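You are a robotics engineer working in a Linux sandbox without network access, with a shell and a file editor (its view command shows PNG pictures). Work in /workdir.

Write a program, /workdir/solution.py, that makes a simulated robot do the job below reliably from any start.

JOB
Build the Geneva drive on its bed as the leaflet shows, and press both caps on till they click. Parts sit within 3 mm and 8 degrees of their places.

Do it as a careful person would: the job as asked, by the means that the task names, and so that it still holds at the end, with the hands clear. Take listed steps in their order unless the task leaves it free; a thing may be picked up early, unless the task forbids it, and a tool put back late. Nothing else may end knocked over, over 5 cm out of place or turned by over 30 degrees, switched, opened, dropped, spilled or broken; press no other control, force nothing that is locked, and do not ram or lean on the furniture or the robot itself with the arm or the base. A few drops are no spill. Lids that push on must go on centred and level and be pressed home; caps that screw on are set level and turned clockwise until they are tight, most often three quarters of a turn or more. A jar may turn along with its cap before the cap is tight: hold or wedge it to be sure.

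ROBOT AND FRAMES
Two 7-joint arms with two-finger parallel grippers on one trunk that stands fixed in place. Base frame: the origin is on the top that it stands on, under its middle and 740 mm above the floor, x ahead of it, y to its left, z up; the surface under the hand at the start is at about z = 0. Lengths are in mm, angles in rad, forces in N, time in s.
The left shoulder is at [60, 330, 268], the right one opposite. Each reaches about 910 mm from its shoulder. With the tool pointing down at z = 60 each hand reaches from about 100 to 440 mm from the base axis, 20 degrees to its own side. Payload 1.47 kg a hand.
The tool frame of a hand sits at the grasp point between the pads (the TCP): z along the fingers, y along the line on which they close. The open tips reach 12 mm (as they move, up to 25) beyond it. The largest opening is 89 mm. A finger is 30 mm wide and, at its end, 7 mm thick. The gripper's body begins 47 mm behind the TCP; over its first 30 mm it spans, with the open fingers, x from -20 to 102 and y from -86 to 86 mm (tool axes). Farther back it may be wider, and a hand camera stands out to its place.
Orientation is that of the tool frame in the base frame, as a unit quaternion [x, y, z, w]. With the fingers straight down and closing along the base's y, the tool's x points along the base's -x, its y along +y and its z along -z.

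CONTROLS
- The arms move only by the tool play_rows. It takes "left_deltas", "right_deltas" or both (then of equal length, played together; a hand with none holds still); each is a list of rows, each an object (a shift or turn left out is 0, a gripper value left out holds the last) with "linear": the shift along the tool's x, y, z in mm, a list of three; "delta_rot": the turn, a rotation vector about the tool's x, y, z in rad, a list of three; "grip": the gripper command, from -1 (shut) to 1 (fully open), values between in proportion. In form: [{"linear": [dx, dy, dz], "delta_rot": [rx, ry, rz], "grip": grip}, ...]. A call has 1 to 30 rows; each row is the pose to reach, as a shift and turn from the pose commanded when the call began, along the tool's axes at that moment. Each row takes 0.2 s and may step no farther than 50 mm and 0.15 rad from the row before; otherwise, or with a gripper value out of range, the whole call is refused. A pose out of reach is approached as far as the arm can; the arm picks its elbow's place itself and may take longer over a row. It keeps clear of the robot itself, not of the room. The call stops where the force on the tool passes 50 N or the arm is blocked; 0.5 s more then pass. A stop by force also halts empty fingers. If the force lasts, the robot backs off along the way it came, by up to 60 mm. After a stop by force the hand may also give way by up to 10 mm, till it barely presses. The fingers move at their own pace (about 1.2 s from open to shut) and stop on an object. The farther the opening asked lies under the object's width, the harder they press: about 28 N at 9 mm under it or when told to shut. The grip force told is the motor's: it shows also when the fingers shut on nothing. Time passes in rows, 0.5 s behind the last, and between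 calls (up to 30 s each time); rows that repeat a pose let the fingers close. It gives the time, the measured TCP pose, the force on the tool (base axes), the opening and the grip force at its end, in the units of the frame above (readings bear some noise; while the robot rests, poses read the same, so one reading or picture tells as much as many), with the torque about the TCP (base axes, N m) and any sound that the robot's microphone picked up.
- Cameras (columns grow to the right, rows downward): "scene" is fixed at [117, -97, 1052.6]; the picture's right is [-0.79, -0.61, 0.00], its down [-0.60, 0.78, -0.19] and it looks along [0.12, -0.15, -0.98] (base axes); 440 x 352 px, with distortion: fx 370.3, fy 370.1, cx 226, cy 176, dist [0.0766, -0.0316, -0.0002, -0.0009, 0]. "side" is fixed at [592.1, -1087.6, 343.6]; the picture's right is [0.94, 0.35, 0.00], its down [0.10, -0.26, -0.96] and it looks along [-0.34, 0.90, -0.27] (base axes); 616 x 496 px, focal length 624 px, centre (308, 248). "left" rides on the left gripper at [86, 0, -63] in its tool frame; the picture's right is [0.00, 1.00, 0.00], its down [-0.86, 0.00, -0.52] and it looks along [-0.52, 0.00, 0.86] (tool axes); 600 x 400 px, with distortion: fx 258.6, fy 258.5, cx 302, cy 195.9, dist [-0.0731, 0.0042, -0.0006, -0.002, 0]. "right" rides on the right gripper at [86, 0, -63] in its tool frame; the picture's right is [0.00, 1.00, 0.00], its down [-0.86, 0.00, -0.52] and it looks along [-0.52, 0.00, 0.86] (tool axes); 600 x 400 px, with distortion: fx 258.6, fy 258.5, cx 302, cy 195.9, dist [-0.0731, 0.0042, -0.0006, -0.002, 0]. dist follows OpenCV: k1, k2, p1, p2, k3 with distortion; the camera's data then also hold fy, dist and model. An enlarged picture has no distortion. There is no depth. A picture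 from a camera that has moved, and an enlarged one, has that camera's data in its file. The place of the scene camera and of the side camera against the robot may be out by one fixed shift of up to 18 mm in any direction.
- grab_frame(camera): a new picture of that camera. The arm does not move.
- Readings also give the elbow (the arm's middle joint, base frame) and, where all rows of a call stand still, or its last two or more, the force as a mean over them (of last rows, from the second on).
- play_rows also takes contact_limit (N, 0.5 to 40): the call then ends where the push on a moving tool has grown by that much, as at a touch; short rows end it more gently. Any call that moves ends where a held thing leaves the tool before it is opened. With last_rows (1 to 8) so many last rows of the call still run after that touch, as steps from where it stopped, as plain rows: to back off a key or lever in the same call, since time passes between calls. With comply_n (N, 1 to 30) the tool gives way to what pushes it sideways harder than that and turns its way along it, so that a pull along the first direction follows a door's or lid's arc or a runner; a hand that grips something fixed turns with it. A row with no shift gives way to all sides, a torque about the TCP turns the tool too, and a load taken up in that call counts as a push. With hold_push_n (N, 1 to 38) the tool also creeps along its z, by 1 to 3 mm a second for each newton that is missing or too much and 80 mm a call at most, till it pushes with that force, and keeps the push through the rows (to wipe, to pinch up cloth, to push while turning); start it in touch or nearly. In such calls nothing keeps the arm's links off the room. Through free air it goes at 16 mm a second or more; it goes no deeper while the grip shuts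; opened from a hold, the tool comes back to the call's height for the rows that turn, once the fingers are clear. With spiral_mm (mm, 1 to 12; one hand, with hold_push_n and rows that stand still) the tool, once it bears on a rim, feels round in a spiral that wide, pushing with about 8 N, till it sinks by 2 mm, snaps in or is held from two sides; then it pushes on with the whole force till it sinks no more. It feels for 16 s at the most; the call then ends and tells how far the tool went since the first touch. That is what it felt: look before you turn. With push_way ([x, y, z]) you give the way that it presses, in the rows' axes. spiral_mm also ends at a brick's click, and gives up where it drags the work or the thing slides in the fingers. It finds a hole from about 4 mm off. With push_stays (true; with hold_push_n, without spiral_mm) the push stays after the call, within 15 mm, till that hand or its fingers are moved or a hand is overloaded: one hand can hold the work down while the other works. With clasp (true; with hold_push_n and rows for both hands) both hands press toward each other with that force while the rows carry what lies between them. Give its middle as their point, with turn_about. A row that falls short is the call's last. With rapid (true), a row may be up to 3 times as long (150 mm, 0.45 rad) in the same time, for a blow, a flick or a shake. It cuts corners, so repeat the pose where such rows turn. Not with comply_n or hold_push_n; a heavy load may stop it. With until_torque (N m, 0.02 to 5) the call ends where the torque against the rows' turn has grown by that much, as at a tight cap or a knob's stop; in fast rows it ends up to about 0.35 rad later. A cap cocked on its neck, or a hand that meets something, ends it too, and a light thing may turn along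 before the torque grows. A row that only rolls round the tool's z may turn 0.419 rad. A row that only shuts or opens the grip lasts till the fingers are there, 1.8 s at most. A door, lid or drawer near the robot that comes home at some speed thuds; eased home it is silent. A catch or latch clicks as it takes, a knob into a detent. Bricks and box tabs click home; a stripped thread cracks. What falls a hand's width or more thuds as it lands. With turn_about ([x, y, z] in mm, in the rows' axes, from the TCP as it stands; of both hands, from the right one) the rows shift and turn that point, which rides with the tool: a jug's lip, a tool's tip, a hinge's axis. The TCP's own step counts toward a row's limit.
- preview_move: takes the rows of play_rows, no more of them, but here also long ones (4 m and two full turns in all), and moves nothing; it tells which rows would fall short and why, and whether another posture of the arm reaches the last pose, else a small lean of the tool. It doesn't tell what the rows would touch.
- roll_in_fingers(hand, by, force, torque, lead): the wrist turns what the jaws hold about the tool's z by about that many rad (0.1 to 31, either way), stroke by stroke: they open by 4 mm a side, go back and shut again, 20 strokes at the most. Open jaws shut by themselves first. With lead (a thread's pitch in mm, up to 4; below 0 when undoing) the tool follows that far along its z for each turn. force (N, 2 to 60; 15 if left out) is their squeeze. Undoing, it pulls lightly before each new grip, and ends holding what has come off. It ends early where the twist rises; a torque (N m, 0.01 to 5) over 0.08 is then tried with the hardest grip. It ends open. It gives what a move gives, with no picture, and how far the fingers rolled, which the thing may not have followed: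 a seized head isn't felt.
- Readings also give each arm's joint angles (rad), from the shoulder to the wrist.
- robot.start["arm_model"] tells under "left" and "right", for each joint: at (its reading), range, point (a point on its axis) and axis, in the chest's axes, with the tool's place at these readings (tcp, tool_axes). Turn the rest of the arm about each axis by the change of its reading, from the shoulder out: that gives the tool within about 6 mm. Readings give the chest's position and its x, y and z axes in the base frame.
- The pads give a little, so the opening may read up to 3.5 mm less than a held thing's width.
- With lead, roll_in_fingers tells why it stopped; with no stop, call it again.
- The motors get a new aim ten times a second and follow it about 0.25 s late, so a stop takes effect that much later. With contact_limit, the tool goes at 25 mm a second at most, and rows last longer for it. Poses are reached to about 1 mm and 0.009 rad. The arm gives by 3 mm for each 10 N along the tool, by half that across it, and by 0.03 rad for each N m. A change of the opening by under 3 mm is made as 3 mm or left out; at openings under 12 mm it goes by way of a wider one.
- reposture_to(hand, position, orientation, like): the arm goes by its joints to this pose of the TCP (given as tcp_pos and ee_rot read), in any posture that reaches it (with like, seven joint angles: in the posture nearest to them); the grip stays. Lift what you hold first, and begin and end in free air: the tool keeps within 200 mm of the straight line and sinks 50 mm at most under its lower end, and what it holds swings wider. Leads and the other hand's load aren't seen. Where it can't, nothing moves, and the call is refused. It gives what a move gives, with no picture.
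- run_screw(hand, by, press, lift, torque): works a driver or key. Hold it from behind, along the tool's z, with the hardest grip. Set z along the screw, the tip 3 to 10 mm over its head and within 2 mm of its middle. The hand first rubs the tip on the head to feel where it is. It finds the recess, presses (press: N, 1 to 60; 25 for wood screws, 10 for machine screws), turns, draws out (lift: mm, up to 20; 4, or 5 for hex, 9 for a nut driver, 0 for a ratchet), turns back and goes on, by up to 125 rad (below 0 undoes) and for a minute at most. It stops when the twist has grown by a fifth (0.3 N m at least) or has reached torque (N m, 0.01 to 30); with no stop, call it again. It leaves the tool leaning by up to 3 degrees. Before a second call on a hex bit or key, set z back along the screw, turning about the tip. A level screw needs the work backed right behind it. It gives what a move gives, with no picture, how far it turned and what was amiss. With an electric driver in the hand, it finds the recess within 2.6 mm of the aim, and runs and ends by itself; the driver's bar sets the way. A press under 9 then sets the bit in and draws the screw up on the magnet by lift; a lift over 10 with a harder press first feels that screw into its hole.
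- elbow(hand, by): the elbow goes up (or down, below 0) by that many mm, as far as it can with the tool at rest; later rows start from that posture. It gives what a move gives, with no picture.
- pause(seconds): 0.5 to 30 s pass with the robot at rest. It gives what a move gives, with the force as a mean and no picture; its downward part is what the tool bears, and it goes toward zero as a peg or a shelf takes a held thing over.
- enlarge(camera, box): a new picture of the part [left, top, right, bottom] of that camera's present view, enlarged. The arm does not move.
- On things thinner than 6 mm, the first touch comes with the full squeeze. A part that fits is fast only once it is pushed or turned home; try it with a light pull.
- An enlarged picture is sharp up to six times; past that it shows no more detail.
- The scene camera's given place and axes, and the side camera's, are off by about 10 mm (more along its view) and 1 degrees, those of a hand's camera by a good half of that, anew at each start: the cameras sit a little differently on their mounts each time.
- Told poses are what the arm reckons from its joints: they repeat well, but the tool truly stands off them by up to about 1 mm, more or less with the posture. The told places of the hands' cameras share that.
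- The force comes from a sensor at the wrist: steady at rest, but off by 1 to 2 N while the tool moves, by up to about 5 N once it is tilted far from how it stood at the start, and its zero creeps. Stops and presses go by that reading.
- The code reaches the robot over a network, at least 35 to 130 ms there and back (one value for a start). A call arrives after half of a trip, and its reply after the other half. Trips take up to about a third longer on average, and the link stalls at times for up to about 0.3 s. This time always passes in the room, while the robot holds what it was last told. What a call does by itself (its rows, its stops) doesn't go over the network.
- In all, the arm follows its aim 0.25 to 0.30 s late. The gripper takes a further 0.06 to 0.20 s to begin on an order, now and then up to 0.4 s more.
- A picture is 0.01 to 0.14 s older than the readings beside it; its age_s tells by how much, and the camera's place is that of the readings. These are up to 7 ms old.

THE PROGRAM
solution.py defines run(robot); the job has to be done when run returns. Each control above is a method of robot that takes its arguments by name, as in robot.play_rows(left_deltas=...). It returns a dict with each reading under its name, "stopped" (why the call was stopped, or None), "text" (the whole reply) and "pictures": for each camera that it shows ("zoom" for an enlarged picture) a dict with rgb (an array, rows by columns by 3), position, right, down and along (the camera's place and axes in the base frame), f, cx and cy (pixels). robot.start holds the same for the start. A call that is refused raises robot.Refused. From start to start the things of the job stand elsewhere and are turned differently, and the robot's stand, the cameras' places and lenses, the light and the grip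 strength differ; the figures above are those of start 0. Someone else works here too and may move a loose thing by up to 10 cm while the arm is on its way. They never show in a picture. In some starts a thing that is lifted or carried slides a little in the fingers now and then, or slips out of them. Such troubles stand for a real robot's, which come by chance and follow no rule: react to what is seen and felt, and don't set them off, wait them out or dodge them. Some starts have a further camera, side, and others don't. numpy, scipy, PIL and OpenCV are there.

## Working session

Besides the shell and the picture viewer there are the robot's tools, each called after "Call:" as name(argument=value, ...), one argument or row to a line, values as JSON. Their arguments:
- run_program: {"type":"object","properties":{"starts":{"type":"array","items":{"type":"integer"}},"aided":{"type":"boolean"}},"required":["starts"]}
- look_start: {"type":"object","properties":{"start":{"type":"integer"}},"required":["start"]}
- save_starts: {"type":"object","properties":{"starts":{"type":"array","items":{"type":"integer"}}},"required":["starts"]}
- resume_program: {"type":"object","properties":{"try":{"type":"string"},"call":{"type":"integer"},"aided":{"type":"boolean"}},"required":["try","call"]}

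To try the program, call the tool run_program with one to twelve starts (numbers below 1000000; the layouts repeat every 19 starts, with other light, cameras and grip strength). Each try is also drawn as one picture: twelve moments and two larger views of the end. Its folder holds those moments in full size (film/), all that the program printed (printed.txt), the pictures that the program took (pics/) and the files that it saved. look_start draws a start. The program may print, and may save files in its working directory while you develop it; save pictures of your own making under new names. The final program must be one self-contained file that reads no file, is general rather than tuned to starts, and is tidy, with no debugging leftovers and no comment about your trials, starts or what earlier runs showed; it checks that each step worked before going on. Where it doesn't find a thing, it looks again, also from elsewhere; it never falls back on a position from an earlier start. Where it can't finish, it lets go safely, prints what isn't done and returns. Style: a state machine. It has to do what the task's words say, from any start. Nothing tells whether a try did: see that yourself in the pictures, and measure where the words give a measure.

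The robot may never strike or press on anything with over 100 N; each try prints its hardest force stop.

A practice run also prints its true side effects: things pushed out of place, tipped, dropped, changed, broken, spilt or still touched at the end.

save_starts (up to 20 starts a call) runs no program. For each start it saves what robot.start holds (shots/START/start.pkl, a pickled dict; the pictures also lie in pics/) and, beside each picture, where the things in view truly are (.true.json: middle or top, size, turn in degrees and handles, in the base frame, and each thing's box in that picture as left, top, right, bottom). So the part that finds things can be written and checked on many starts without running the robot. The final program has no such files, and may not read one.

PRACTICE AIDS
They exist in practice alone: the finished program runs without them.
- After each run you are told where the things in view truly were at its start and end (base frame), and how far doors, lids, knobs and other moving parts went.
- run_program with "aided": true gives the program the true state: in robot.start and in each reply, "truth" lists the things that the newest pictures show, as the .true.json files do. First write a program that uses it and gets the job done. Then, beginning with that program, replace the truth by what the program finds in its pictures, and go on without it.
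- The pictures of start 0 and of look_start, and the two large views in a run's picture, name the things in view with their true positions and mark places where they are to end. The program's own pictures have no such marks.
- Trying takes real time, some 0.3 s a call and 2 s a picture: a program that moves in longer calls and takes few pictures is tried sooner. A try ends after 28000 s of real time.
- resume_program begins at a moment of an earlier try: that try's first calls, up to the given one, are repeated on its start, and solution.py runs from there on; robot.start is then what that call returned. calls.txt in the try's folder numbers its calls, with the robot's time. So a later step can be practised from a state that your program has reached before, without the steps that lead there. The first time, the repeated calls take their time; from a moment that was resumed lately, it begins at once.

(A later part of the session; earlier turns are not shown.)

View /workdir/v/m.jpg

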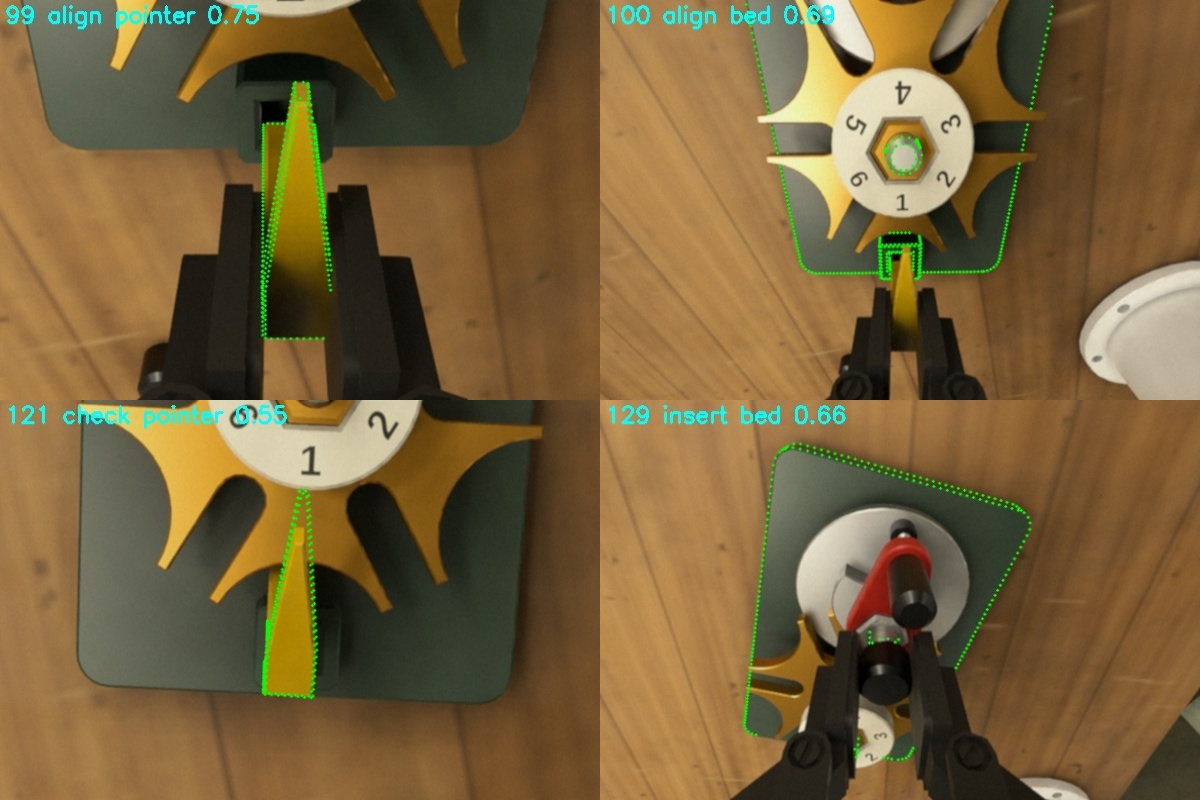

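```bash
cd /workdir; wc -l src/*.py
```

```text
    20 src/00_head.py
   206 src/10_shapes.py
    45 src/15_parts.py
    70 src/17_kinds.py
    62 src/20_vision.py
    84 src/22_fit.py
    39 src/24_camera.py
   116 src/26_find.py
   117 src/30_arm.py
   123 src/32_move.py
   369 src/40_bench.py
   103 src/45_pilot.py
   211 src/50_look.py
   439 src/60_build.py
  2004 total
run 023 (aided, forced drops; starts 19,21,23,25,29,33,35,37): 0/8; collars symmetric not handled, forearm hit table at tilt 1.1
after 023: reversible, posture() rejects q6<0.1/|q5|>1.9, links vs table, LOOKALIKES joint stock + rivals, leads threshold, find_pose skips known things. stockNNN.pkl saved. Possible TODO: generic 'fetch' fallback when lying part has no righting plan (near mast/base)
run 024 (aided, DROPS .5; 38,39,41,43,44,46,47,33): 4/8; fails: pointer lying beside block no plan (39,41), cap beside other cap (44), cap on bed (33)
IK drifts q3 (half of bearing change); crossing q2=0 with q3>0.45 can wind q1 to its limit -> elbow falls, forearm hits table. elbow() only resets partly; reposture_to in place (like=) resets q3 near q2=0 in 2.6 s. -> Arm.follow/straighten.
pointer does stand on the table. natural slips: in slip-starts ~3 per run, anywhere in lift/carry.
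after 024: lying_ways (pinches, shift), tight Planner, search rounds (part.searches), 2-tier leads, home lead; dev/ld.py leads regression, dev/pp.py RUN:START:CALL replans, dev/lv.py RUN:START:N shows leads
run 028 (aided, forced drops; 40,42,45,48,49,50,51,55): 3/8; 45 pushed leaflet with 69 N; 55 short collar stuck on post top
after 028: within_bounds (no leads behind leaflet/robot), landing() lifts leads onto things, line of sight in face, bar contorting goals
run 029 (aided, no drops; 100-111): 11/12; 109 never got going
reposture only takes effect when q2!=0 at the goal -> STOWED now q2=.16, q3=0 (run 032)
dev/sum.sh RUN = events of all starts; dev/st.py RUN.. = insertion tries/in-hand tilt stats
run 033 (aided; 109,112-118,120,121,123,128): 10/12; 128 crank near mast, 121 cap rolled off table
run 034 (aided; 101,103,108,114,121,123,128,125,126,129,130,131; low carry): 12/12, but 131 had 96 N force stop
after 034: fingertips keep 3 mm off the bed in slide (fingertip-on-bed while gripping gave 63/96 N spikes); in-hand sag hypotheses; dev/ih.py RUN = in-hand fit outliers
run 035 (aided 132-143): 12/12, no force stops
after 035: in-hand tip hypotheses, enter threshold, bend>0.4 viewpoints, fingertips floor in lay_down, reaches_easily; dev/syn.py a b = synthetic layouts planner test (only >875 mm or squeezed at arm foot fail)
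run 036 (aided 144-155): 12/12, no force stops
```

```bash
cd /workdir; cat src/60_build.py
```

```text
# ------------------------------------------------------------------ the job

MOST_STEPS = 500
MOST_TROUBLES = 24      # with any one part

State = Enum("State", "SURVEY SEARCH RELOCATE EXAMINE CALIBRATE CHOOSE APPROACH GRASP CARRY ALIGN INSERT TRUE_UP "
                      "RELEASE PRESS CHECK SET_DOWN INSPECT RECOVER FINISH")


class Builder:
    """The state machine; each state is the method of its name, and returns the next."""

    def __init__(self, robot):
        self.robot = robot
        self.arms = [Arm(robot, "right"), Arm(robot, "left")]
        self.scene, self.scene_aligned = Camera(robot, "scene"), False
        self.bench = Bench(self.arms)
        self.pilot = Pilot(self.bench)
        self.arm = self.part = self.plan = self.lookouts = None
        self.troubles = Counter()

    def run(self):
        state = State.SURVEY
        for _ in range(MOST_STEPS):
            if state is State.FINISH or self.troubles[self.part] > MOST_TROUBLES:
                break
            state = self.step(state)
        self.step(State.FINISH)
        missing = [part.kind.name for part in self.bench.parts if not part.fitted]
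        print("Not fitted: " + ", ".join(missing) if missing else "The Geneva drive is built.")

    def step(self, state):
        try:
            return getattr(self, state.name.lower())()
        except (Trouble, self.robot.Refused) as trouble:
            print(f"{state.name} ({self.part.kind.name if self.part else 'bed'}): {trouble}")
            self.troubles[self.part] += 1
            return State.RECOVER

    # ---- finding things

    def sought(self):
        """The things to look for: the bed until a camera has been trued by it, then the loose parts."""
        if not (self.bench.bed.known and any(arm.calibrated for arm in self.arms)):
            return [self.bench.bed]
        return [part for part in self.bench.parts if part.carrier is None]

    def found(self):
        """Whether enough is known to go on: everything at first, later the part that is due."""
        return self.bench.bed.known and all(thing.known for thing in ([self.part] if self.part else self.sought()))

    def scan(self, view, doubt, within=500):
        """Searches a wide picture; for a strayed part it takes up the best lead that is near enough to its last place."""
        part, lost = self.part, self.part and self.part.strayed
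        take_stock(self.bench, view, [thing for thing in self.sought() if not (lost and thing is part)], doubt)
        if lost and not part.known:
            hints = [(norm((place - part.last_place)[:2]), strength, part.misses(place), place)
                     for strength, place in leads(self.bench, view, part) if self.bench.within_bounds(place)]
            rated = [(min(away, 250) - 500 * strength + 150 * misses, place) for away, strength, misses, place in hints
                     if away < within and misses < 2 and strength > 0.48 - 0.2 * part.searches]
            if rated:
                part.put(frame(min(rated, key=itemgetter(0))[1] - part.shape.middle), doubt=doubt + 10)

    def survey(self):
        """Looks over the bench with the scene camera."""
        for arm in self.arms:
            self.pilot.stow(arm)
        view, bed = self.scene.panorama(), self.bench.bed
        if not self.scene_aligned and bed.known and not bed.doubt:
            self.scene_aligned = align_scene(self.bench, self.scene, view)
        self.scan(view, 4 if self.scene_aligned else 35)
        arms = sorted(self.arms, key=lambda arm: not arm.calibrated)
        self.lookouts = product(arms, ((0.5, 600), (0, 330), (1.2, 330), (-0.7, 400), (1.9, 250)))
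        return State.CHOOSE if self.found() else State.SEARCH

    def search(self):
        """Looks for what is missing from one more place, with a hand's camera."""
        for self.arm, (bearing, distance) in self.lookouts:
            linkage = self.arm.linkage
            target = linkage.from_polar(np.r_[-bearing * np.sign(linkage.shoulder[1]), distance, np.zeros(5)])[:3, 3]
            if self.bench.within_bounds(target) and self.pilot.face(self.arm, target, 520):
                self.scan(self.arm.camera.panorama(2), 4 if self.arm.calibrated else 25)
                return State.CHOOSE if self.found() else State.SEARCH
        if self.part is None and self.bench.bed.known:
            return State.CHOOSE
        lost = self.part or self.bench.bed
        lost.missed_at, lost.searches = [], lost.searches + 1
        self.troubles[self.part] += 4
        raise Trouble("it is nowhere to be seen")

    def relocate(self):
        """Looks round the place where the part was last; from over its home it may have dropped into it."""
        arm, part = self.arm, self.part
        if part.known:
            part.forget()
        if part.last_place is None:
            return State.SURVEY
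        if norm((part.last_place - apply(part.home, part.shape.middle))[:2]) < 10 and not part.misses(part.last_place):
            part.put(part.home)
            return State.CHOOSE
        for turn in (0, 1.6, -1.6):
            if self.pilot.face(arm, part.last_place * (1, 1, 0), 330, turn):
                self.scan(arm.camera.panorama(2), 2 if arm.calibrated else 25, 220)
            if part.known:
                return State.CHOOSE
        return State.SURVEY

    def examine(self):
        """Finds out how a strayed part lies, looking from several sides."""
        arm, part, looks = self.arm, self.part, []
        place, reach = part.middle, 20 + part.doubt
        for turn in (0, 1.6, -1.6, 0.7, -0.7, 2.5, -2.5):
            if len(looks) < 3 and self.pilot.face(arm, place, 230, turn):
                view = arm.camera.close_up(place + (reach + part.shape.radius) * np.vstack([np.eye(3), -np.eye(3)]))
                looks.append((view, screens(self.bench, arm, part)))
        score, pose = find_pose(looks, part.kind, part.pose, reach) if looks else (0, None)
        if score < (0.55 if len(looks) > 1 else 0.7) - 0.04 * max(part.searches - 1, 0) or not self.bench.within_bounds(pose[:3, 3]):
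            self.miss(2)
        part.put(pose)
        part.strayed = False
        return State.CHOOSE

    def calibrate(self):
        """Learns where the arm's camera truly sits, from several looks at the bed."""
        arm, bench, sightings = self.arm, self.bench, []
        bed, guess, reach = bench.bed, bench.bed.pose, 25 + bench.bed.doubt
        for manner in ((420, 0, 0), (230, -1.4, 0), (260, 0, 100), (260, 0, -100), (230, 1.4, 0)):
            if self.pilot.face(arm, apply(guess, BED.middle), *manner):
                view = arm.camera.close_up(surroundings(BED, guess, reach - 10))
                score, pose = match(view, BED_KIND, guess, screens(bench, arm, bed), reach, 0.06, FREE)
                if score > 0.45:
                    sightings.append((view.pose @ inv(arm.camera.fix), inv(view.pose) @ pose))
                    guess, reach = flat(*pose[:2, 3], 0, yaw_of(pose)), 35
        while len(sightings) >= (3 if bed.doubt else 2):
            fix, place, misfits = fit_mount(sightings, bed)
            if misfits.max() < 2:
                arm.camera.fix, arm.calibrated = fix, True
                bed.put(place)
                return State.CHOOSE if self.part else State.SURVEY
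            del sightings[misfits.argmax()]
        bed.missed_at.append(bed.middle)
        if bed.doubt:
            bed.forget()
        raise Trouble("the bed isn't seen well enough")

    # ---- taking a part

    def choose(self):
        """Takes up the next step of the leaflet, and plans the grasp for it."""
        bench = self.bench
        if not any(arm.calibrated for arm in self.arms):
            self.arm = bench.main_arm
            return State.CALIBRATE
        self.part = part = next((part for part in bench.parts if not part.fitted), None)
        if part is None:
            return State.INSPECT
        if not part.known:
            return State.SURVEY
        arms = sorted(self.arms, key=lambda arm: (not arm.calibrated, arm is not self.arm))
        if part.strayed:
            self.arm = arms[0]
            return State.EXAMINE
        self.plan = Planner(bench, part, arms).plan() or Planner(bench, part, arms, tight=True).plan()
        if self.plan is None:
            for arm in arms:
                arm.barred = []
            raise Trouble("there is no way to take it")
        self.arm = self.plan.arm
        return State.APPROACH if self.arm.calibrated else State.CALIBRATE

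    def miss(self, weight=1):
        self.part.missed_at += [self.part.middle] * weight
        self.part.forget()
        raise Trouble("it is not where it was")

    def approach(self):
        """Goes over the part and looks at it; plans anew if it isn't as was thought."""
        arm, part, bench = self.arm, self.part, self.bench
        self.pilot.go(arm, bench.way_up(part, self.plan.grasp)[-1], WIDEST)
        before, reach = part.pose, 14 + part.doubt
        view, others = arm.camera.close_up(surroundings(part.shape, before, reach + 6)), screens(bench, arm, part)
        rivals = [part] + [other for other in bench.parts if other.kind is not part.kind and part.may_be_mistaken and other.may_be_mistaken]
        fits = {rival: match(view, rival.kind, before, others, reach, np.pi if part.doubt else 0.12, part.slack) for rival in rivals}
        found = max(fits, key=lambda rival: fits[rival][0])
        score, pose = fits[found]
        if score < 0.45:
            self.miss()
        if found is not part:
            part.local, part.doubt = found.local, found.doubt
            found.put(pose)
            return State.CHOOSE
        part.put(nearest_twin(part.kind, pose, before), part.carrier)
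        if part.kind is POINTER_KIND and not part.handled:
            bench.block.put(shifted(pose, (0, 0, -part.kind.rest)))
        shift, turn = norm(part.middle - apply(before, part.shape.middle)), norm(rotvec(part.pose @ inv(before)))
        return State.GRASP if shift < 8 and turn < 0.12 else State.CHOOSE

    def grasp(self):
        arm, part, grip = self.arm, self.part, self.plan.grip
        way = self.bench.way_up(part, self.plan.grasp)
        arm.play(straight(arm.pose, way[-1]), self.plan.opening)
        self.pilot.descend(arm, way[-2::-1])
        if not locate(self.bench, arm, part, 6, slack=part.slack):
            self.miss()
        arm.move(frame((part.pose @ self.plan.grasp)[:3, 3], arm.pose[:3, :3]), 3)
        arm.grip(grip.width - 10)
        if not arm.holds(grip.width):
            raise Trouble(f"the jaws closed to {arm.opening:.0f} mm")
        threaded, arm.clicked = part.threaded, False
        part.put(part.pose, arm)
        part.handled, part.missed_at, part.searches = True, [], 0
        part.local[1, 3] -= apply(part.local, grip.middle)[1]
        if threaded:
            return State.INSERT
        if not arm.play(self.bench.way_up(part, inv(part.local), low=True)[1:]) and arm.reply["stopped"]:
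            raise Trouble(arm.reply["stopped"])
        return State.CARRY if self.plan.final else State.SET_DOWN

    # ---- fitting it

    def tool_for(self, pose, rise=0.0):
        """Where the tool has to be for the held part to stand that far above a pose."""
        return shifted(pose, (0, 0, rise)) @ inv(self.part.local)

    def goal(self):
        """The part's home, turned the way that is nearest to the plan."""
        return nearest_twin(self.part.kind, self.part.home, self.plan.goal)

    def feel_held(self):
        if not self.arm.holds(self.plan.grip.width):
            raise Trouble("it is not in the hand")

    def sight_held(self):
        """Looks how the part lies in the fingers."""
        self.feel_held()
        locate(self.bench, self.arm, self.part, 7, slack=IN_HAND)

    def sight_base(self, turn):
        """Looks at the bed and at what the part goes onto; that may have turned by up to turn."""
        arm, bench, base = self.arm, self.bench, self.part.base
        if not (locate(bench, arm, bench.bed, 8) or locate(bench, arm, bench.bed, 110, 0.8)):
            raise Trouble("the bed is not where it was")
        if base is not bench.bed:
            locate(bench, arm, base, 2, turn, ON_POST)

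    def carry(self):
        above = self.tool_for(self.goal(), self.bench.cruise + 10 - self.part.home[2, 3])
        self.pilot.skim(self.arm, above)
        self.pilot.rise(self.arm)
        self.feel_held()
        if not self.pilot.travel(self.arm, above):
            self.troubles[self.part] += 1
            return State.SET_DOWN
        self.sight_held()
        self.sight_base(0.5)
        return State.ALIGN

    def align(self):
        """Brings the part down to just above its place, and looks again from there."""
        arm, part = self.arm, self.part
        high = self.tool_for(self.goal(), self.bench.cruise - part.home[2, 3])
        if self.bench.room(arm).gap(self.tool_for(self.goal()), self.plan.grip.width) < -2:
            return State.SET_DOWN
        arm.move(high, 20)
        self.pilot.descend(arm, straight(high, self.tool_for(self.goal(), part.depth + 8), 15))
        self.sight_held()
        self.sight_base(0)
        return State.INSERT

    def slide(self, to, step, limit):
        """Lowers the held part toward a height, giving way sideways, till it meets that much resistance."""
        arm, part = self.arm, self.part
        way = part.height - to
        if not part.kind.period:    # a ring drops the last bit by itself, so the fingertips keep off what is under it
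            way = min(way, arm.fingertips - part.home[2, 3] - 3)
        if way > 1:
            arm.lift(-way, step=step, comply_n=1, contact_limit=limit)
        self.feel_held()

    def enter(self):
        """Finds the way in: straight down, then from places round about."""
        arm, part = self.arm, self.part
        ahead = pointing_down(yaw_of(arm.pose))
        for x, y in ((0, 0), (0, 0), (2, 0), (-2, 0), (0, 2), (0, -2), (4, 0), (-4, 0)):
            arm.move(shifted(self.tool_for(self.goal(), part.depth + 3), ahead @ (x, y, 0)), 3, contact_limit=5)
            self.slide(part.depth - 11, 1, 15 if part.kind is CAP_KIND else 8)
            if part.height < max(part.depth - 8, 6.5):
                return
            arm.lift(part.depth + 6 - part.height, step=4)
            self.sight_held()
            if part.pose[2, 2] < np.cos(0.15):
                raise Trouble("it has tipped in the fingers")
            self.sight_base(0.2)
        raise Trouble("it doesn't go on")

    def wiggle(self):
        """Turns the part to and fro under a light push."""
        arm, part, axes = self.arm, self.part, self.part.pose[:3, :3]
        for way, turn in product((1, -1), (0.02, 0.04, 0.06, 0.08)):
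            if part.height > 2:
                tool = self.tool_for(frame(part.pose[:3, 3], axes) @ flat(yaw=way * turn))
                arm.play([tool] * 3, hold_push_n=4, push_way=(-arm.pose[2, :3]).tolist())

    def insert(self):
        part = self.part
        if not part.threaded:
            self.enter()
        if part.height > 14:
            self.slide(13, 5, 12)
        self.slide(-3, 1, 5)
        enough = 2 if part.kind.period else max(7, part.depth / 4)
        if part.height > enough and part.kind.period:
            self.wiggle()
        if part.height > enough or part.kind is CAP_KIND:
            self.sight_held()
        if part.height > enough:
            raise Trouble(f"it stops {part.height:.1f} mm short")
        return State.TRUE_UP if part.kind is HANDLE_KIND and abs(part.askew) > 0.05 else State.RELEASE

    def true_up(self):
        """Turns the crank back by its handle, going past the mark by the play of the hexagon."""
        part = self.part
        start, turn = part.pose, -part.askew
        yaws = np.r_[np.arange(0, abs(turn) + 0.05, 0.025), abs(turn)] * np.sign(turn)
        self.arm.play([self.tool_for(start @ flat(yaw=yaw)) for yaw in yaws], contact_limit=10)
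        part.base.local = part.base.seat @ flat(yaw=part.askew)
        return State.RELEASE

    def release(self):
        arm, part = self.arm, self.part
        pose = shifted(self.goal(), (0, 0, part.height if part.kind is CAP_KIND else 0))
        arm.grip(self.plan.opening)
        part.put(pose, part.base)
        arm.lift(self.bench.cruise - pose[2, 3], step=15, opening=self.plan.opening)
        return State.PRESS if part.kind is CAP_KIND else State.CHECK

    def press(self):
        """Pushes on a cap with the shut fingertips, ever harder, till it clicks."""
        arm, part = self.arm, self.part
        arm.grip(0)
        axes = pointing_down(yaw_of(arm.pose))
        tool = frame(apply(part.pose, (0, 0, 15)) - axes @ (0, 0, tip_reach(0)), axes)
        arm.move(shifted(tool, (0, 0, 20)), 15)
        arm.move(shifted(tool, (0, 0, 6)), 7, contact_limit=5)
        arm.move(shifted(tool, (0, 0, -6)), 2, contact_limit=3)
        for push in (10, 20, 30, 38, 38):
            if not arm.clicked:
                arm.play([arm.pose] * 8, hold_push_n=push)
        arm.lift(35, step=15)
        if not arm.clicked:
            raise Trouble("it hasn't clicked")
        part.local, part.fitted = part.seat, True
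        return State.CHOOSE

    def verify(self):
        """Looks whether the part sits in its place."""
        part = self.part
        part.fitted = False
        if not locate(self.bench, self.arm, part, 3, 0.3 * (part.kind is HANDLE_KIND), SLIDING):
            part.forget()
            raise Trouble("it is not seen in its place")
        if not part.threaded or part.height > 4 or part.kind is HANDLE_KIND and abs(part.askew) > 0.1:
            raise Trouble(f"it sits {part.height:.1f} mm high and {np.degrees(part.askew):.0f} degrees off")
        part.local, part.fitted = part.seat @ flat(yaw=yaw_of(part.local)), True

    def check(self):
        self.arm.grip(WIDEST)
        self.sight_base(0.5)
        self.verify()
        return State.CHOOSE

    def inspect(self):
        """Looks once more at the parts that lie on top."""
        if self.pilot.face(self.arm, self.bench.bed.middle, 230) and locate(self.bench, self.arm, self.bench.bed, 8):
            for self.part in self.bench.parts[5:8]:
                self.verify()
        return State.FINISH

    # ---- when something is amiss

    def lay_down(self):
        """Lowers the held part till it touches, lets go of it and draws back."""
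        arm, part = self.arm, self.part
        arm.lift(-min(part.shape.lowest(part.pose) + 4, arm.fingertips - 1.5), step=1.5, contact_limit=2.5)
        arm.grip(self.plan.opening)
        part.forget()
        arm.move(arm.pose @ flat(z=-35), 10)
        arm.lift(self.bench.cruise + 25 - arm.pose[2, 3], step=20)

    def set_down(self):
        """Takes the held part to a bare patch of the bench."""
        arm, part, bench, grasp = self.arm, self.part, self.bench, inv(self.part.local)
        stance = stance_for(part, self.plan.goal[:3, :3], grasp, self.plan.opening)
        goals = [place @ stance for place in bench.free_places(part)]
        end = best_goal(bench.room(arm), part.pose, goals, grasp, self.plan.opening, bench.cruise)
        if end is None:
            raise Trouble("there is no place to set it down")
        above = self.tool_for(end[1], LOW)
        if not self.pilot.route(arm, above):
            self.pilot.rise(arm)
        self.pilot.go(arm, above)
        self.sight_held()
        self.pilot.descend(arm, straight(arm.pose, self.tool_for(end[1], 7), 15))
        self.lay_down()
        self.troubles[part] += 1
        return State.RELOCATE

    def recover(self):
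        """Gets the hand clear after a step that failed, and goes back as far as need be."""
        arm, part = self.arm, self.part
        if part is None or arm.stowed and not self.bench.held:
            return State.SURVEY
        arm.wait(1.5)
        if self.bench.held and arm.holds(self.plan.grip.width):
            self.pilot.rise(arm, plumb=True)
            return State.CARRY if self.plan.final and self.troubles[part] % 3 else State.SET_DOWN
        if self.bench.held:
            part.forget()
        if self.plan and arm.opening < self.plan.opening - 3:
            arm.grip(self.plan.opening)
        self.pilot.rise(arm)
        return State.CHOOSE if part.known and part.threaded else State.RELOCATE

    def finish(self):
        """Puts down what is still in the hand, and folds both arms away."""
        if self.bench.held:
            self.step(State.SET_DOWN)
        if self.bench.held:
            self.lay_down()
        for arm in self.arms:
            if not arm.stowed:
                self.pilot.rise(arm)
                self.pilot.stow(arm)


def run(robot):
    Builder(robot).run()
```

```bash
cd /workdir; cat src/00_head.py src/15_parts.py src/17_kinds.py src/50_look.py
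```

```text
"""Builds the Geneva drive on its bed."""

from collections import Counter
from contextlib import suppress
from dataclasses import dataclass, replace
from enum import Enum
from functools import cache, cached_property
from itertools import groupby, islice, product, takewhile
from operator import itemgetter

import cv2
import numpy as np
from numpy.linalg import inv, norm
from scipy.optimize import least_squares
from scipy.spatial.distance import cdist
from scipy.spatial.transform import Rotation

TAU = 2 * np.pi




def star_outline(pitch=70.0, tip=60.6, slot=6.55, root=34.4, lock=25.2):
    """Six slots, with an arc between each two that rests against the crank's lock disc."""
    lock_end = np.arccos((pitch ** 2 + lock ** 2 - tip ** 2) / (2 * pitch * lock))
    end = (tip ** 2 - slot ** 2) ** 0.5
    finger = np.vstack([[(end, -slot)], arc(root, 0, slot, -TAU / 4, -3 * TAU / 4, 0.3), [(end, slot)]])
    sector = np.vstack([arc(pitch, 0, lock, np.pi + lock_end, np.pi - lock_end), finger @ spin((0, 0, TAU / 12))[:2, :2].T])
    return np.vstack([sector @ spin((0, 0, k * TAU / 6))[:2, :2].T for k in range(6)])


def lock_outline(radius=24.5, pitch=70.0, cut=61.5):
    """The lock disc, cut away on the pin's side."""
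    at_disc = np.arccos((pitch ** 2 + radius ** 2 - cut ** 2) / (2 * pitch * radius))
    at_cut = np.arcsin(radius * np.sin(at_disc) / cut)
    return np.vstack([arc(0, 0, radius, np.pi + at_disc, 3 * np.pi - at_disc),
                      arc(-pitch, 0, cut, at_cut, -at_cut, 0.05)[1:-1]])


def collar(height):
    return Shape(Prism(circle(12.9), 0, height, 0.75, circle(6.25), 1.25))


def hex_end(z):
    return Prism(hexagon(20), z, z + 10, 1.25, circle(6.25), 0.4)


CRANK_POST, STAR_POST, SOCKET = -52.8, 17.2, 88.0
BED = Shape(Prism(rectangle(212, 130, corner=10), 3, 14.2),
            Prism(circle(6, CRANK_POST), 15, 76, 1.8), Prism(circle(6, STAR_POST), 15, 76, 1.8),
            Prism(rectangle(24, 24, SOCKET, corner=1.5), 15, 30, 0.8, rectangle(12.6, 12.6, SOCKET), 1.4))
SHORT_COLLAR, TALL_COLLAR = collar(8), collar(17)
CRANK = Shape(Prism(circle(44), 0, 8, 0.8), Prism(lock_outline(), 8, 19, 0.8), Prism(circle(3, -35), 8, 20, 1.0),
              Prism(circle(12), 18.9, 33, 0.6), hex_end(33))
ROLLER = Shape(Prism(circle(5.9), 0, 10, 0.5, circle(3.2), 0.8))
STAR = Shape(Prism(star_outline(), 0, 8, 0.5), Prism(circle(14), 8, 24, 0.6), hex_end(24))
HANDLE = Shape(Prism(np.vstack([arc(0, 0, 16, -1.76, 1.76), arc(-32, 0, 10, 1.76, TAU - 1.76)]), 0, 10, 0.8,
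                     hexagon(20.6), 1.25), Prism(circle(7, -32), 10, 40, 2.5, under=(0,)))
DIAL = Shape(Prism(circle(25), 0, 10, 0.8, hexagon(20.6), 1.25))
POINTER = Shape(Prism(rectangle(11.9, 11.9), 0, 46),
                Prism([(6, 6), (-6, 6), (-43, 1), (-43, -1), (-6, -6), (6, -6)], 46, 51, 0.5))
BLOCK = Shape(Prism(rectangle(90, 50, -20), 0, 22, 1.0))
CAP = Shape(Prism(circle(9.9), 0, 15, 2.0, under=(0.6, circle(6.1), 1.4)))
LEAFLET = Shape(Prism(rectangle(420, 305, 0, 152.5), -3, 0))
LEAFLET_LEAN = frame((0, 0, 0), spin((TAU / 6, 0, 0)))


@dataclass(frozen=True)
class Grip:
    """Where the jaws may close on a part, in its own frame."""

    width: float
    low: float
    high: float
    yaws: tuple = tuple(np.arange(24) * TAU / 24)
    x: float = 0.0

    @property
    def middle(self):
        return np.array([self.x, 0, (self.low + self.high) / 2])


def pinch(low, high, x=0.0):
    """A grip on a part's lower and upper faces."""
    return Grip(high - low, low, high, (0, np.pi), x)


@dataclass(frozen=True, eq=False)
class Kind:
    """A kind of part: how it looks from above, where it belongs on the bed, and how it is held."""

    name: str
    shape: Shape
    spot: tuple             # radii of a patch that it covers and of one that covers it
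    period: float = 0.0     # the least turn that leaves it looking the same; 0 if it is round
    grips: tuple = ()
    tint: tuple = ()        # its redness, yellowness and brightness against the bench's wood
    hue: str = "any"        # narrows the search for it in a wide picture
    sides: tuple = ()       # the ways, in its own frame, that may point down when it has fallen over
    pinches: tuple = ()     # further grips for when it has
    reversible: bool = False
    steady: float = 0.6     # from how steep a lean it falls back on its foot
    rest: float = 0.0       # the height of its foot before it is fitted

    def turns(self, step):
        return np.arange(0, self.period, step) if self.period else np.zeros(1)

    @property
    def flips(self):
        """Its frame as it is and, if either end may be up, turned over."""
        return [np.eye(4), frame(2 * self.shape.middle, spin((np.pi, 0, 0)))][:1 + self.reversible]


WOOD, SHADE, GREEN = (0, 0, 0), (0.03, 0.05, -0.4), (-0.45, -0.27, -0.32)
COPPER, PALE, BLACK = (0.24, 0.14, -0.4), (-0.28, -0.39, 0.55), (-0.12, -0.2, -1.1)
GOLD, YELLOW, RED = (0.03, 0.59, -0.1), (-0.08, 0.7, 0.2), (0.8, -0.15, -0.46)
FOOT, RIM, TOP = (0, 0, -1), (1, 0, 0), (0, 0, 1)

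BED_KIND = Kind("bed", BED, (60, 122), TAU)
STAR_KIND = Kind("star wheel", STAR, (32, 61), TAU / 6, (Grip(28, 8, 24),), GOLD)
CRANK_KIND = Kind("crank wheel", CRANK, (38, 46), TAU, (Grip(24, 19, 33),), PALE)
DIAL_KIND = Kind("dial", DIAL, (24, 27), TAU / 6, (Grip(50, 0, 10),), PALE)
HANDLE_KIND = Kind("handle", HANDLE, (15, 34), TAU, (Grip(32, 0, 10, (0, np.pi)), Grip(14, 16, 38, x=-32)), RED,
                   sides=((-0.19, 0.98, 0.11), (-0.19, -0.98, 0.11), (0.57, 0, 0.82)), pinches=(pinch(0, 10), pinch(0, 40, -32)))
POINTER_KIND = Kind("pointer", POINTER, (12, 30), TAU, (Grip(12, 33, 51, (0, np.pi)), Grip(12, 18, 46, (TAU / 4, -TAU / 4))),
                    YELLOW, "yellow", ((0, 1, 0), (0, -1, 0), (-46, 0, -37), RIM, TOP), (pinch(46, 51, -25), pinch(0, 51)),
                    steady=0.02, rest=8)
TALL_KIND = Kind("tall collar", TALL_COLLAR, (12, 17), 0, (Grip(26, 1, 17),), COPPER, "any", (RIM,), (pinch(0, 17),), reversible=True)
SHORT_KIND = Kind("short collar", SHORT_COLLAR, (12, 15), 0, (Grip(26, 0, 8),), COPPER, "any", (RIM,), (pinch(0, 8),), reversible=True)
CAP_KIND = Kind("cap", CAP, (9, 13), 0, (Grip(20, 1, 13),), BLACK, "black", (RIM, TOP), (pinch(0, 15),))
ROLLER_KIND = Kind("roller", ROLLER, (5, 8), 0, (Grip(12, 1, 10),), BLACK, "black", (RIM,), (pinch(0, 10),), reversible=True)
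BLOCK_KIND = Kind("pointer block", BLOCK, (25, 52), TAU)
LEAFLET_KIND = Kind("leaflet", LEAFLET, (0, 0), TAU)
LOOKALIKES = {CAP_KIND, TALL_KIND, SHORT_KIND, ROLLER_KIND}
SEARCH_ORDER = ({BED_KIND}, {STAR_KIND}, {CRANK_KIND}, {DIAL_KIND}, {HANDLE_KIND}, {POINTER_KIND}, LOOKALIKES)


# ------------------------------------------------------------------ looking


def screens(bench, arm, thing):
    """What may hide a thing from an arm's camera."""
    near = [other for other in (bench.bed, bench.block, *bench.parts)
            if other.known and other is not thing and norm(other.middle - thing.middle) < other.shape.radius + thing.shape.radius + 60]
    return [(fingers_shape(round(arm.opening)), arm.pose)] + [(other.shape, other.pose) for other in near]


def surroundings(shape, pose, reach):
    corners = apply(pose, shape.corners)
    return np.vstack([corners + step for step in reach * np.array([(1, 0, 0), (-1, 0, 0), (0, 1, 0), (0, -1, 0)])])


def weigh_range(view, shape, seen, expected, slack):
    """Moves a fitted pose along the line of sight toward the expected one, as a thing's size tells its range only roughly."""
    middle = apply(seen, shape.middle)
    ray, error = middle - view.eye, middle - apply(expected, shape.middle)
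    weighed = ray / np.square(slack[:3])
    return shifted(seen, -ray * (weighed @ error) / (weighed @ ray + (shape.radius / 0.2) ** 2))


def upsets(view, middle, slack):
    """Shifts and turns to start a fit from: a held part may have sagged or tipped, another may be nearer or farther."""
    if slack == IN_HAND:
        return [np.r_[0, 0, -sag, tip * view.pose[:3, 0]] for sag, tip in product((0, 6, 12), (0, 0.25, -0.25, 0.5, -0.5))]
    return [np.r_[step * slack[2] * unit(view.eye - middle), 0, 0, 0] for step in (np.linspace(-1.8, 1.8, 5) if slack[2] > 3 else [0])]


def match(view, kind, pose, others, reach, turn, slack=RESTING):
    """The best fit of a thing within reach mm and turn rad of a pose, as (score, pose)."""
    shape, middle, turn = kind.shape, apply(pose, kind.shape.middle), min(turn, kind.period / 2)
    turns = np.linspace(-turn, turn, 2 * round(turn / 0.06) + 1) if turn > 0.03 else [0]

    def fitted(start):
        end = refine(view, shape, start, slack, others)
        return support(view, shape, end, others), end

    def merit(fit):
        return fit[0] - 0.06 * (norm(apply(fit[1], shape.middle) - middle) / max(reach, 2.5)) ** 2

    poses = [nudged(turned(pose, yaw), step, middle) for yaw in turns for step in upsets(view, middle, slack)]
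    starts = [start for _, start in sweep(view, shape, poses, reach, others, 55)[:3]]
    coarse = view.reduced(int(np.clip(shape.radius * view.scale(pose[:3, 3]) / 50, 1, 4)))
    starts += [refine(coarse, shape, start, slack, others) for start in starts[:2]]
    best = max(map(fitted, [pose, *starts]), key=merit)
    if len(turns) > 1 and kind is not BED_KIND:
        centred = frame(best[1][:3, 3], pose[:3, :3])
        starts = [turned(centred, yaw) for yaw in np.arange(-turn, turn, 0.03)]
        starts.sort(key=lambda start: -support(coarse, shape, start, others))
        best = max([best, *map(fitted, starts[:2])], key=merit)
    return best[0], weigh_range(view, shape, best[1], pose, slack)


def locate(bench, arm, thing, reach, turn=0.0, slack=RESTING):
    """Looks closely at a thing and corrects its pose; tells whether it is there."""
    view = arm.camera.close_up(surroundings(thing.shape, thing.pose, reach + 6))
    score, pose = match(view, thing.kind, thing.pose, screens(bench, arm, thing), reach, turn, slack)
    if score > 0.45:
        thing.put(pose, thing.carrier)
    return score > 0.45


def leaning(down):
    """The least turn that makes a direction point down."""
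    axis = np.cross(down, FOOT)
    return spin(np.arctan2(norm(axis), np.dot(down, FOOT)) * (unit(axis) if axis.any() else np.array([0, 1, 0])))


def closed_in(view, shape, pose):
    """A rough pose drawn to the edges in a view."""
    coarse = view.reduced(int(np.clip(shape.radius * view.scale(pose[:3, 3]) / 35, 1, 6)))
    for picture in (coarse, coarse, view):
        pose = refine(picture, shape, pose, TUMBLED)
    return pose


def guesses(view, kind, place, reach):
    """The likeliest poses of a part that lies anyhow near a place, as one view has them."""
    shape, pixel, level = kind.shape, view.project(place), max(place[2] - 10, 10)

    def swept(downs, floor, step, size):
        poses = []
        for down in downs:
            stance = shape.standing(leaning(down))
            x, y, _ = view.on_plane(pixel, floor + apply(stance, shape.middle)[2])[0]
            poses += [flat(x, y, floor, yaw) @ stance for yaw in (kind.turns(step) if down in (FOOT, TOP) else np.arange(0, TAU, step))]
        return [pose for _, pose in sweep(view, shape, poses, reach, (), size)]

    slants = [(np.sin(lean) * np.cos(way), np.sin(lean) * np.sin(way), -np.cos(lean))
              for lean in np.arange(0.3, np.pi if kind.sides else 1, 0.35) for way in kind.turns(0.35 / np.sin(lean))]
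    starts = [pose for down in (FOOT, *kind.sides) for rise in (-10, 8, 30) for pose in swept([down], level + rise, 0.1, 30)[:2]]
    poses = [closed_in(view, shape, pose) for pose in starts + swept(slants, level, 0.2, 16)[:50]]
    poses.sort(key=lambda pose: (0.4 - support(view, shape, pose)) * len(view.edges(shape, pose, 4)[0]))
    return [pose for k, pose in enumerate(poses) if all(abs(pose - other)[:3, 2].max() > 0.1 for other in poses[:k])][:5] + poses[1:3]


def triangulate(views, shape, poses):
    """One pose from those that several views give."""
    middles = np.array([apply(pose, shape.middle) for pose in poses])
    across = np.array([np.eye(3) - 0.99 * np.outer(ray, ray) for ray in unit(middles - [view.eye for view in views])])
    middle = np.linalg.solve(across.sum(0), np.einsum("kij,kj", across, middles))
    rotation = Rotation.from_matrix([pose[:3, :3] for pose in poses]).mean().as_matrix()
    return frame(middle - rotation @ shape.middle, rotation)


def find_pose(looks, kind, near, reach):
    """The best fit to several (view, screens) of a part that lies anyhow near a pose, as (score, pose)."""
    shape, views, fits = kind.shape, [view for view, _ in looks], []
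    for pose in [near] + [pose for view in views for pose in guesses(view, kind, apply(near, shape.middle), reach)]:
        pose = triangulate(views, shape, [closed_in(view, shape, sweep(view, shape, [pose], reach, (), 25)[0][1]) for view in views])
        for _ in range(2):
            seen = [refine(view, shape, pose, SETTLED, others) for view, others in looks]
            pose = triangulate(views, shape, seen)
        backed, shown, whole = np.sum([np.array([support(view, shape, at, others), 1, 0]) * len(view.edges(shape, at, 4, others)[0])
                                       + (0, 0, len(view.edges(shape, at, 4)[0])) for (view, others), at in zip(looks, seen)], axis=0)
        if all(norm(apply(pose, shape.middle) - apply(at, other.middle)) > 9 for other, at in looks[0][1]):
            fits.append((backed - 0.4 * max(shown, whole / 2), backed / max(shown, whole / 2, 1), pose))
    _, score, pose = max(fits, key=itemgetter(0), default=(0, 0, near))
    pose = max(pose @ kind.flips, key=lambda pose: pose[2, 2])
    if abs(pose[2, 2]) > 0.997:
        pose = nudged(pose, np.r_[0, 0, 0, rotvec(leaning(-pose[:3, 2] * np.sign(pose[2, 2])))], apply(pose, shape.middle))
    return score, shifted(pose, (0, 0, -shape.lowest(pose) * (shape.lowest(pose) < 6)))


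def chart_of(bench, view):
    """A wide picture's chart, without the robot."""
    chart = Chart(view, np.vstack([MAST] + [arm.balls(arm.joints) for arm in bench.arms]))
    for arm in bench.arms:
        for prism in fingers_shape(round(arm.opening)).prisms:
            chart.cover(Shape(prism), arm.pose)
    return chart


def leads(bench, view, part):
    """Where to look for a strayed part, as (strength, place): where a wide picture has its shape or colour, and where it fell."""
    chart, (inner, outer) = chart_of(bench, view), part.kind.spot
    kind = replace(part.kind, spot=(min(inner, 7) if part.kind.sides else inner, outer), rest=0)
    likeness = chart.likeness(kind.tint)
    if bench.leaflet.known:
        chart.cover(LEAFLET, bench.leaflet.pose @ LEAFLET_LEAN)
    pieces = [(prism, thing.pose) for thing in bench.things([bench.block] * (part.kind is POINTER_KIND)) for prism in thing.shape.prisms]
    for prism, pose in [piece for piece in pieces if chart.sample(likeness, apply(piece[1], piece[0].top_points(3))).mean() > 0.4]:
        chart.cover(Shape(prism), pose)
    found = [(0.55 * strength, place) for strength, place in chart.spots(kind, likeness, 6)]
    for prism, pose in pieces:
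        chart.cover(Shape(prism), pose)
    chart.cover_beyond()
    found += chart.spots(kind, likeness, 6)
    found += [(score + 0.3, apply(pose, part.shape.middle)) for score, pose in chart.candidates(part.kind) if score > 0.53]
    below = bench.landing(np.r_[part.last_place[:2], 10], np.r_[part.last_place[:2], 200])
    return [(strength, bench.landing(place, view.eye)) for strength, place in found] + [(0.5 if below[2] > 10 else 0.3, below)]


def take_stock(bench, view, wanted, doubt):
    """Searches a wide picture for the wanted things, and for loose ones that are no longer where they were."""
    chart = chart_of(bench, view)
    if not bench.leaflet.known or bench.leaflet.doubt > doubt + 4:
        score, pose = chart.leaflet()
        if score > 1.1:
            bench.leaflet.put(pose, doubt=doubt + 4)
    if bench.leaflet.known:
        chart.cover(LEAFLET, bench.leaflet.pose @ LEAFLET_LEAN)
    for thing in bench.things():
        if thing in wanted and chart.is_bare(thing.shape, thing.pose):
            thing.forget()
        else:
            chart.cover(thing.shape, thing.pose)
    for kinds in SEARCH_ORDER:
        offers = [(score, thing, pose) for thing in wanted if thing.kind in kinds and not thing.known
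                  for score, pose in chart.candidates(thing.kind) if score > 0.53]
        for _, thing, pose in sorted(offers, key=lambda offer: -offer[0]):
            middle = apply(pose, thing.shape.middle)
            if not thing.known and chart.sample(chart.seen, middle) and thing.misses(middle) < 2:
                thing.put(pose, doubt=doubt)
                chart.cover(thing.shape, pose)
                bench.ground.append(middle[:2])
                if thing.kind is POINTER_KIND and not thing.handled:
                    bench.block.put(shifted(pose, (0, 0, -thing.kind.rest)), doubt=doubt)
                    chart.cover(BLOCK, bench.block.pose)


def align_scene(bench, camera, view):
    """Corrects the scene camera's place by the bed, whose pose is known well; tells whether that worked."""
    others = [(thing.shape, thing.pose) for thing in bench.parts if thing.fitted]
    score, pose = match(view, BED_KIND, bench.bed.pose, others, 60, 0.06, (15, 15, 12, 0.015, 0.015, 0.03))
    if score < 0.45:
        return False
    step = inv(view.pose) @ bench.bed.pose @ inv(pose) @ view.pose
    view.pose, camera.fix = view.pose @ step, camera.fix @ step
    return True


def fit_mount(sightings, bed):
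    """From pairs of a told camera place and the bed's pose before that camera: the camera's fix, the bed's pose, each misfit."""
    marks = np.vstack([np.c_[rectangle(200, 120), np.full(4, 15)], [(CRANK_POST, 0, 76), (STAR_POST, 0, 76)]])
    trust = np.r_[np.full(3, 0.2), np.full(3, 80), np.array([1, 1, 100]) / (0.7 + bed.doubt)]

    def unpack(figures):
        return frame(figures[:3], spin(figures[3:6])), bed.pose @ flat(figures[6], figures[7], 0, figures[8])

    def errors(figures):
        fix, place = unpack(figures)
        return np.array([apply(told @ fix @ seen, marks) - apply(place, marks) for told, seen in sightings])

    best = least_squares(lambda figures: np.r_[errors(figures).ravel(), figures * trust], np.zeros(9),
                         x_scale=[1, 1, 1, 0.005, 0.005, 0.005, 1, 1, 0.005]).x
    return *unpack(best), np.abs(errors(best)).max((1, 2))
```

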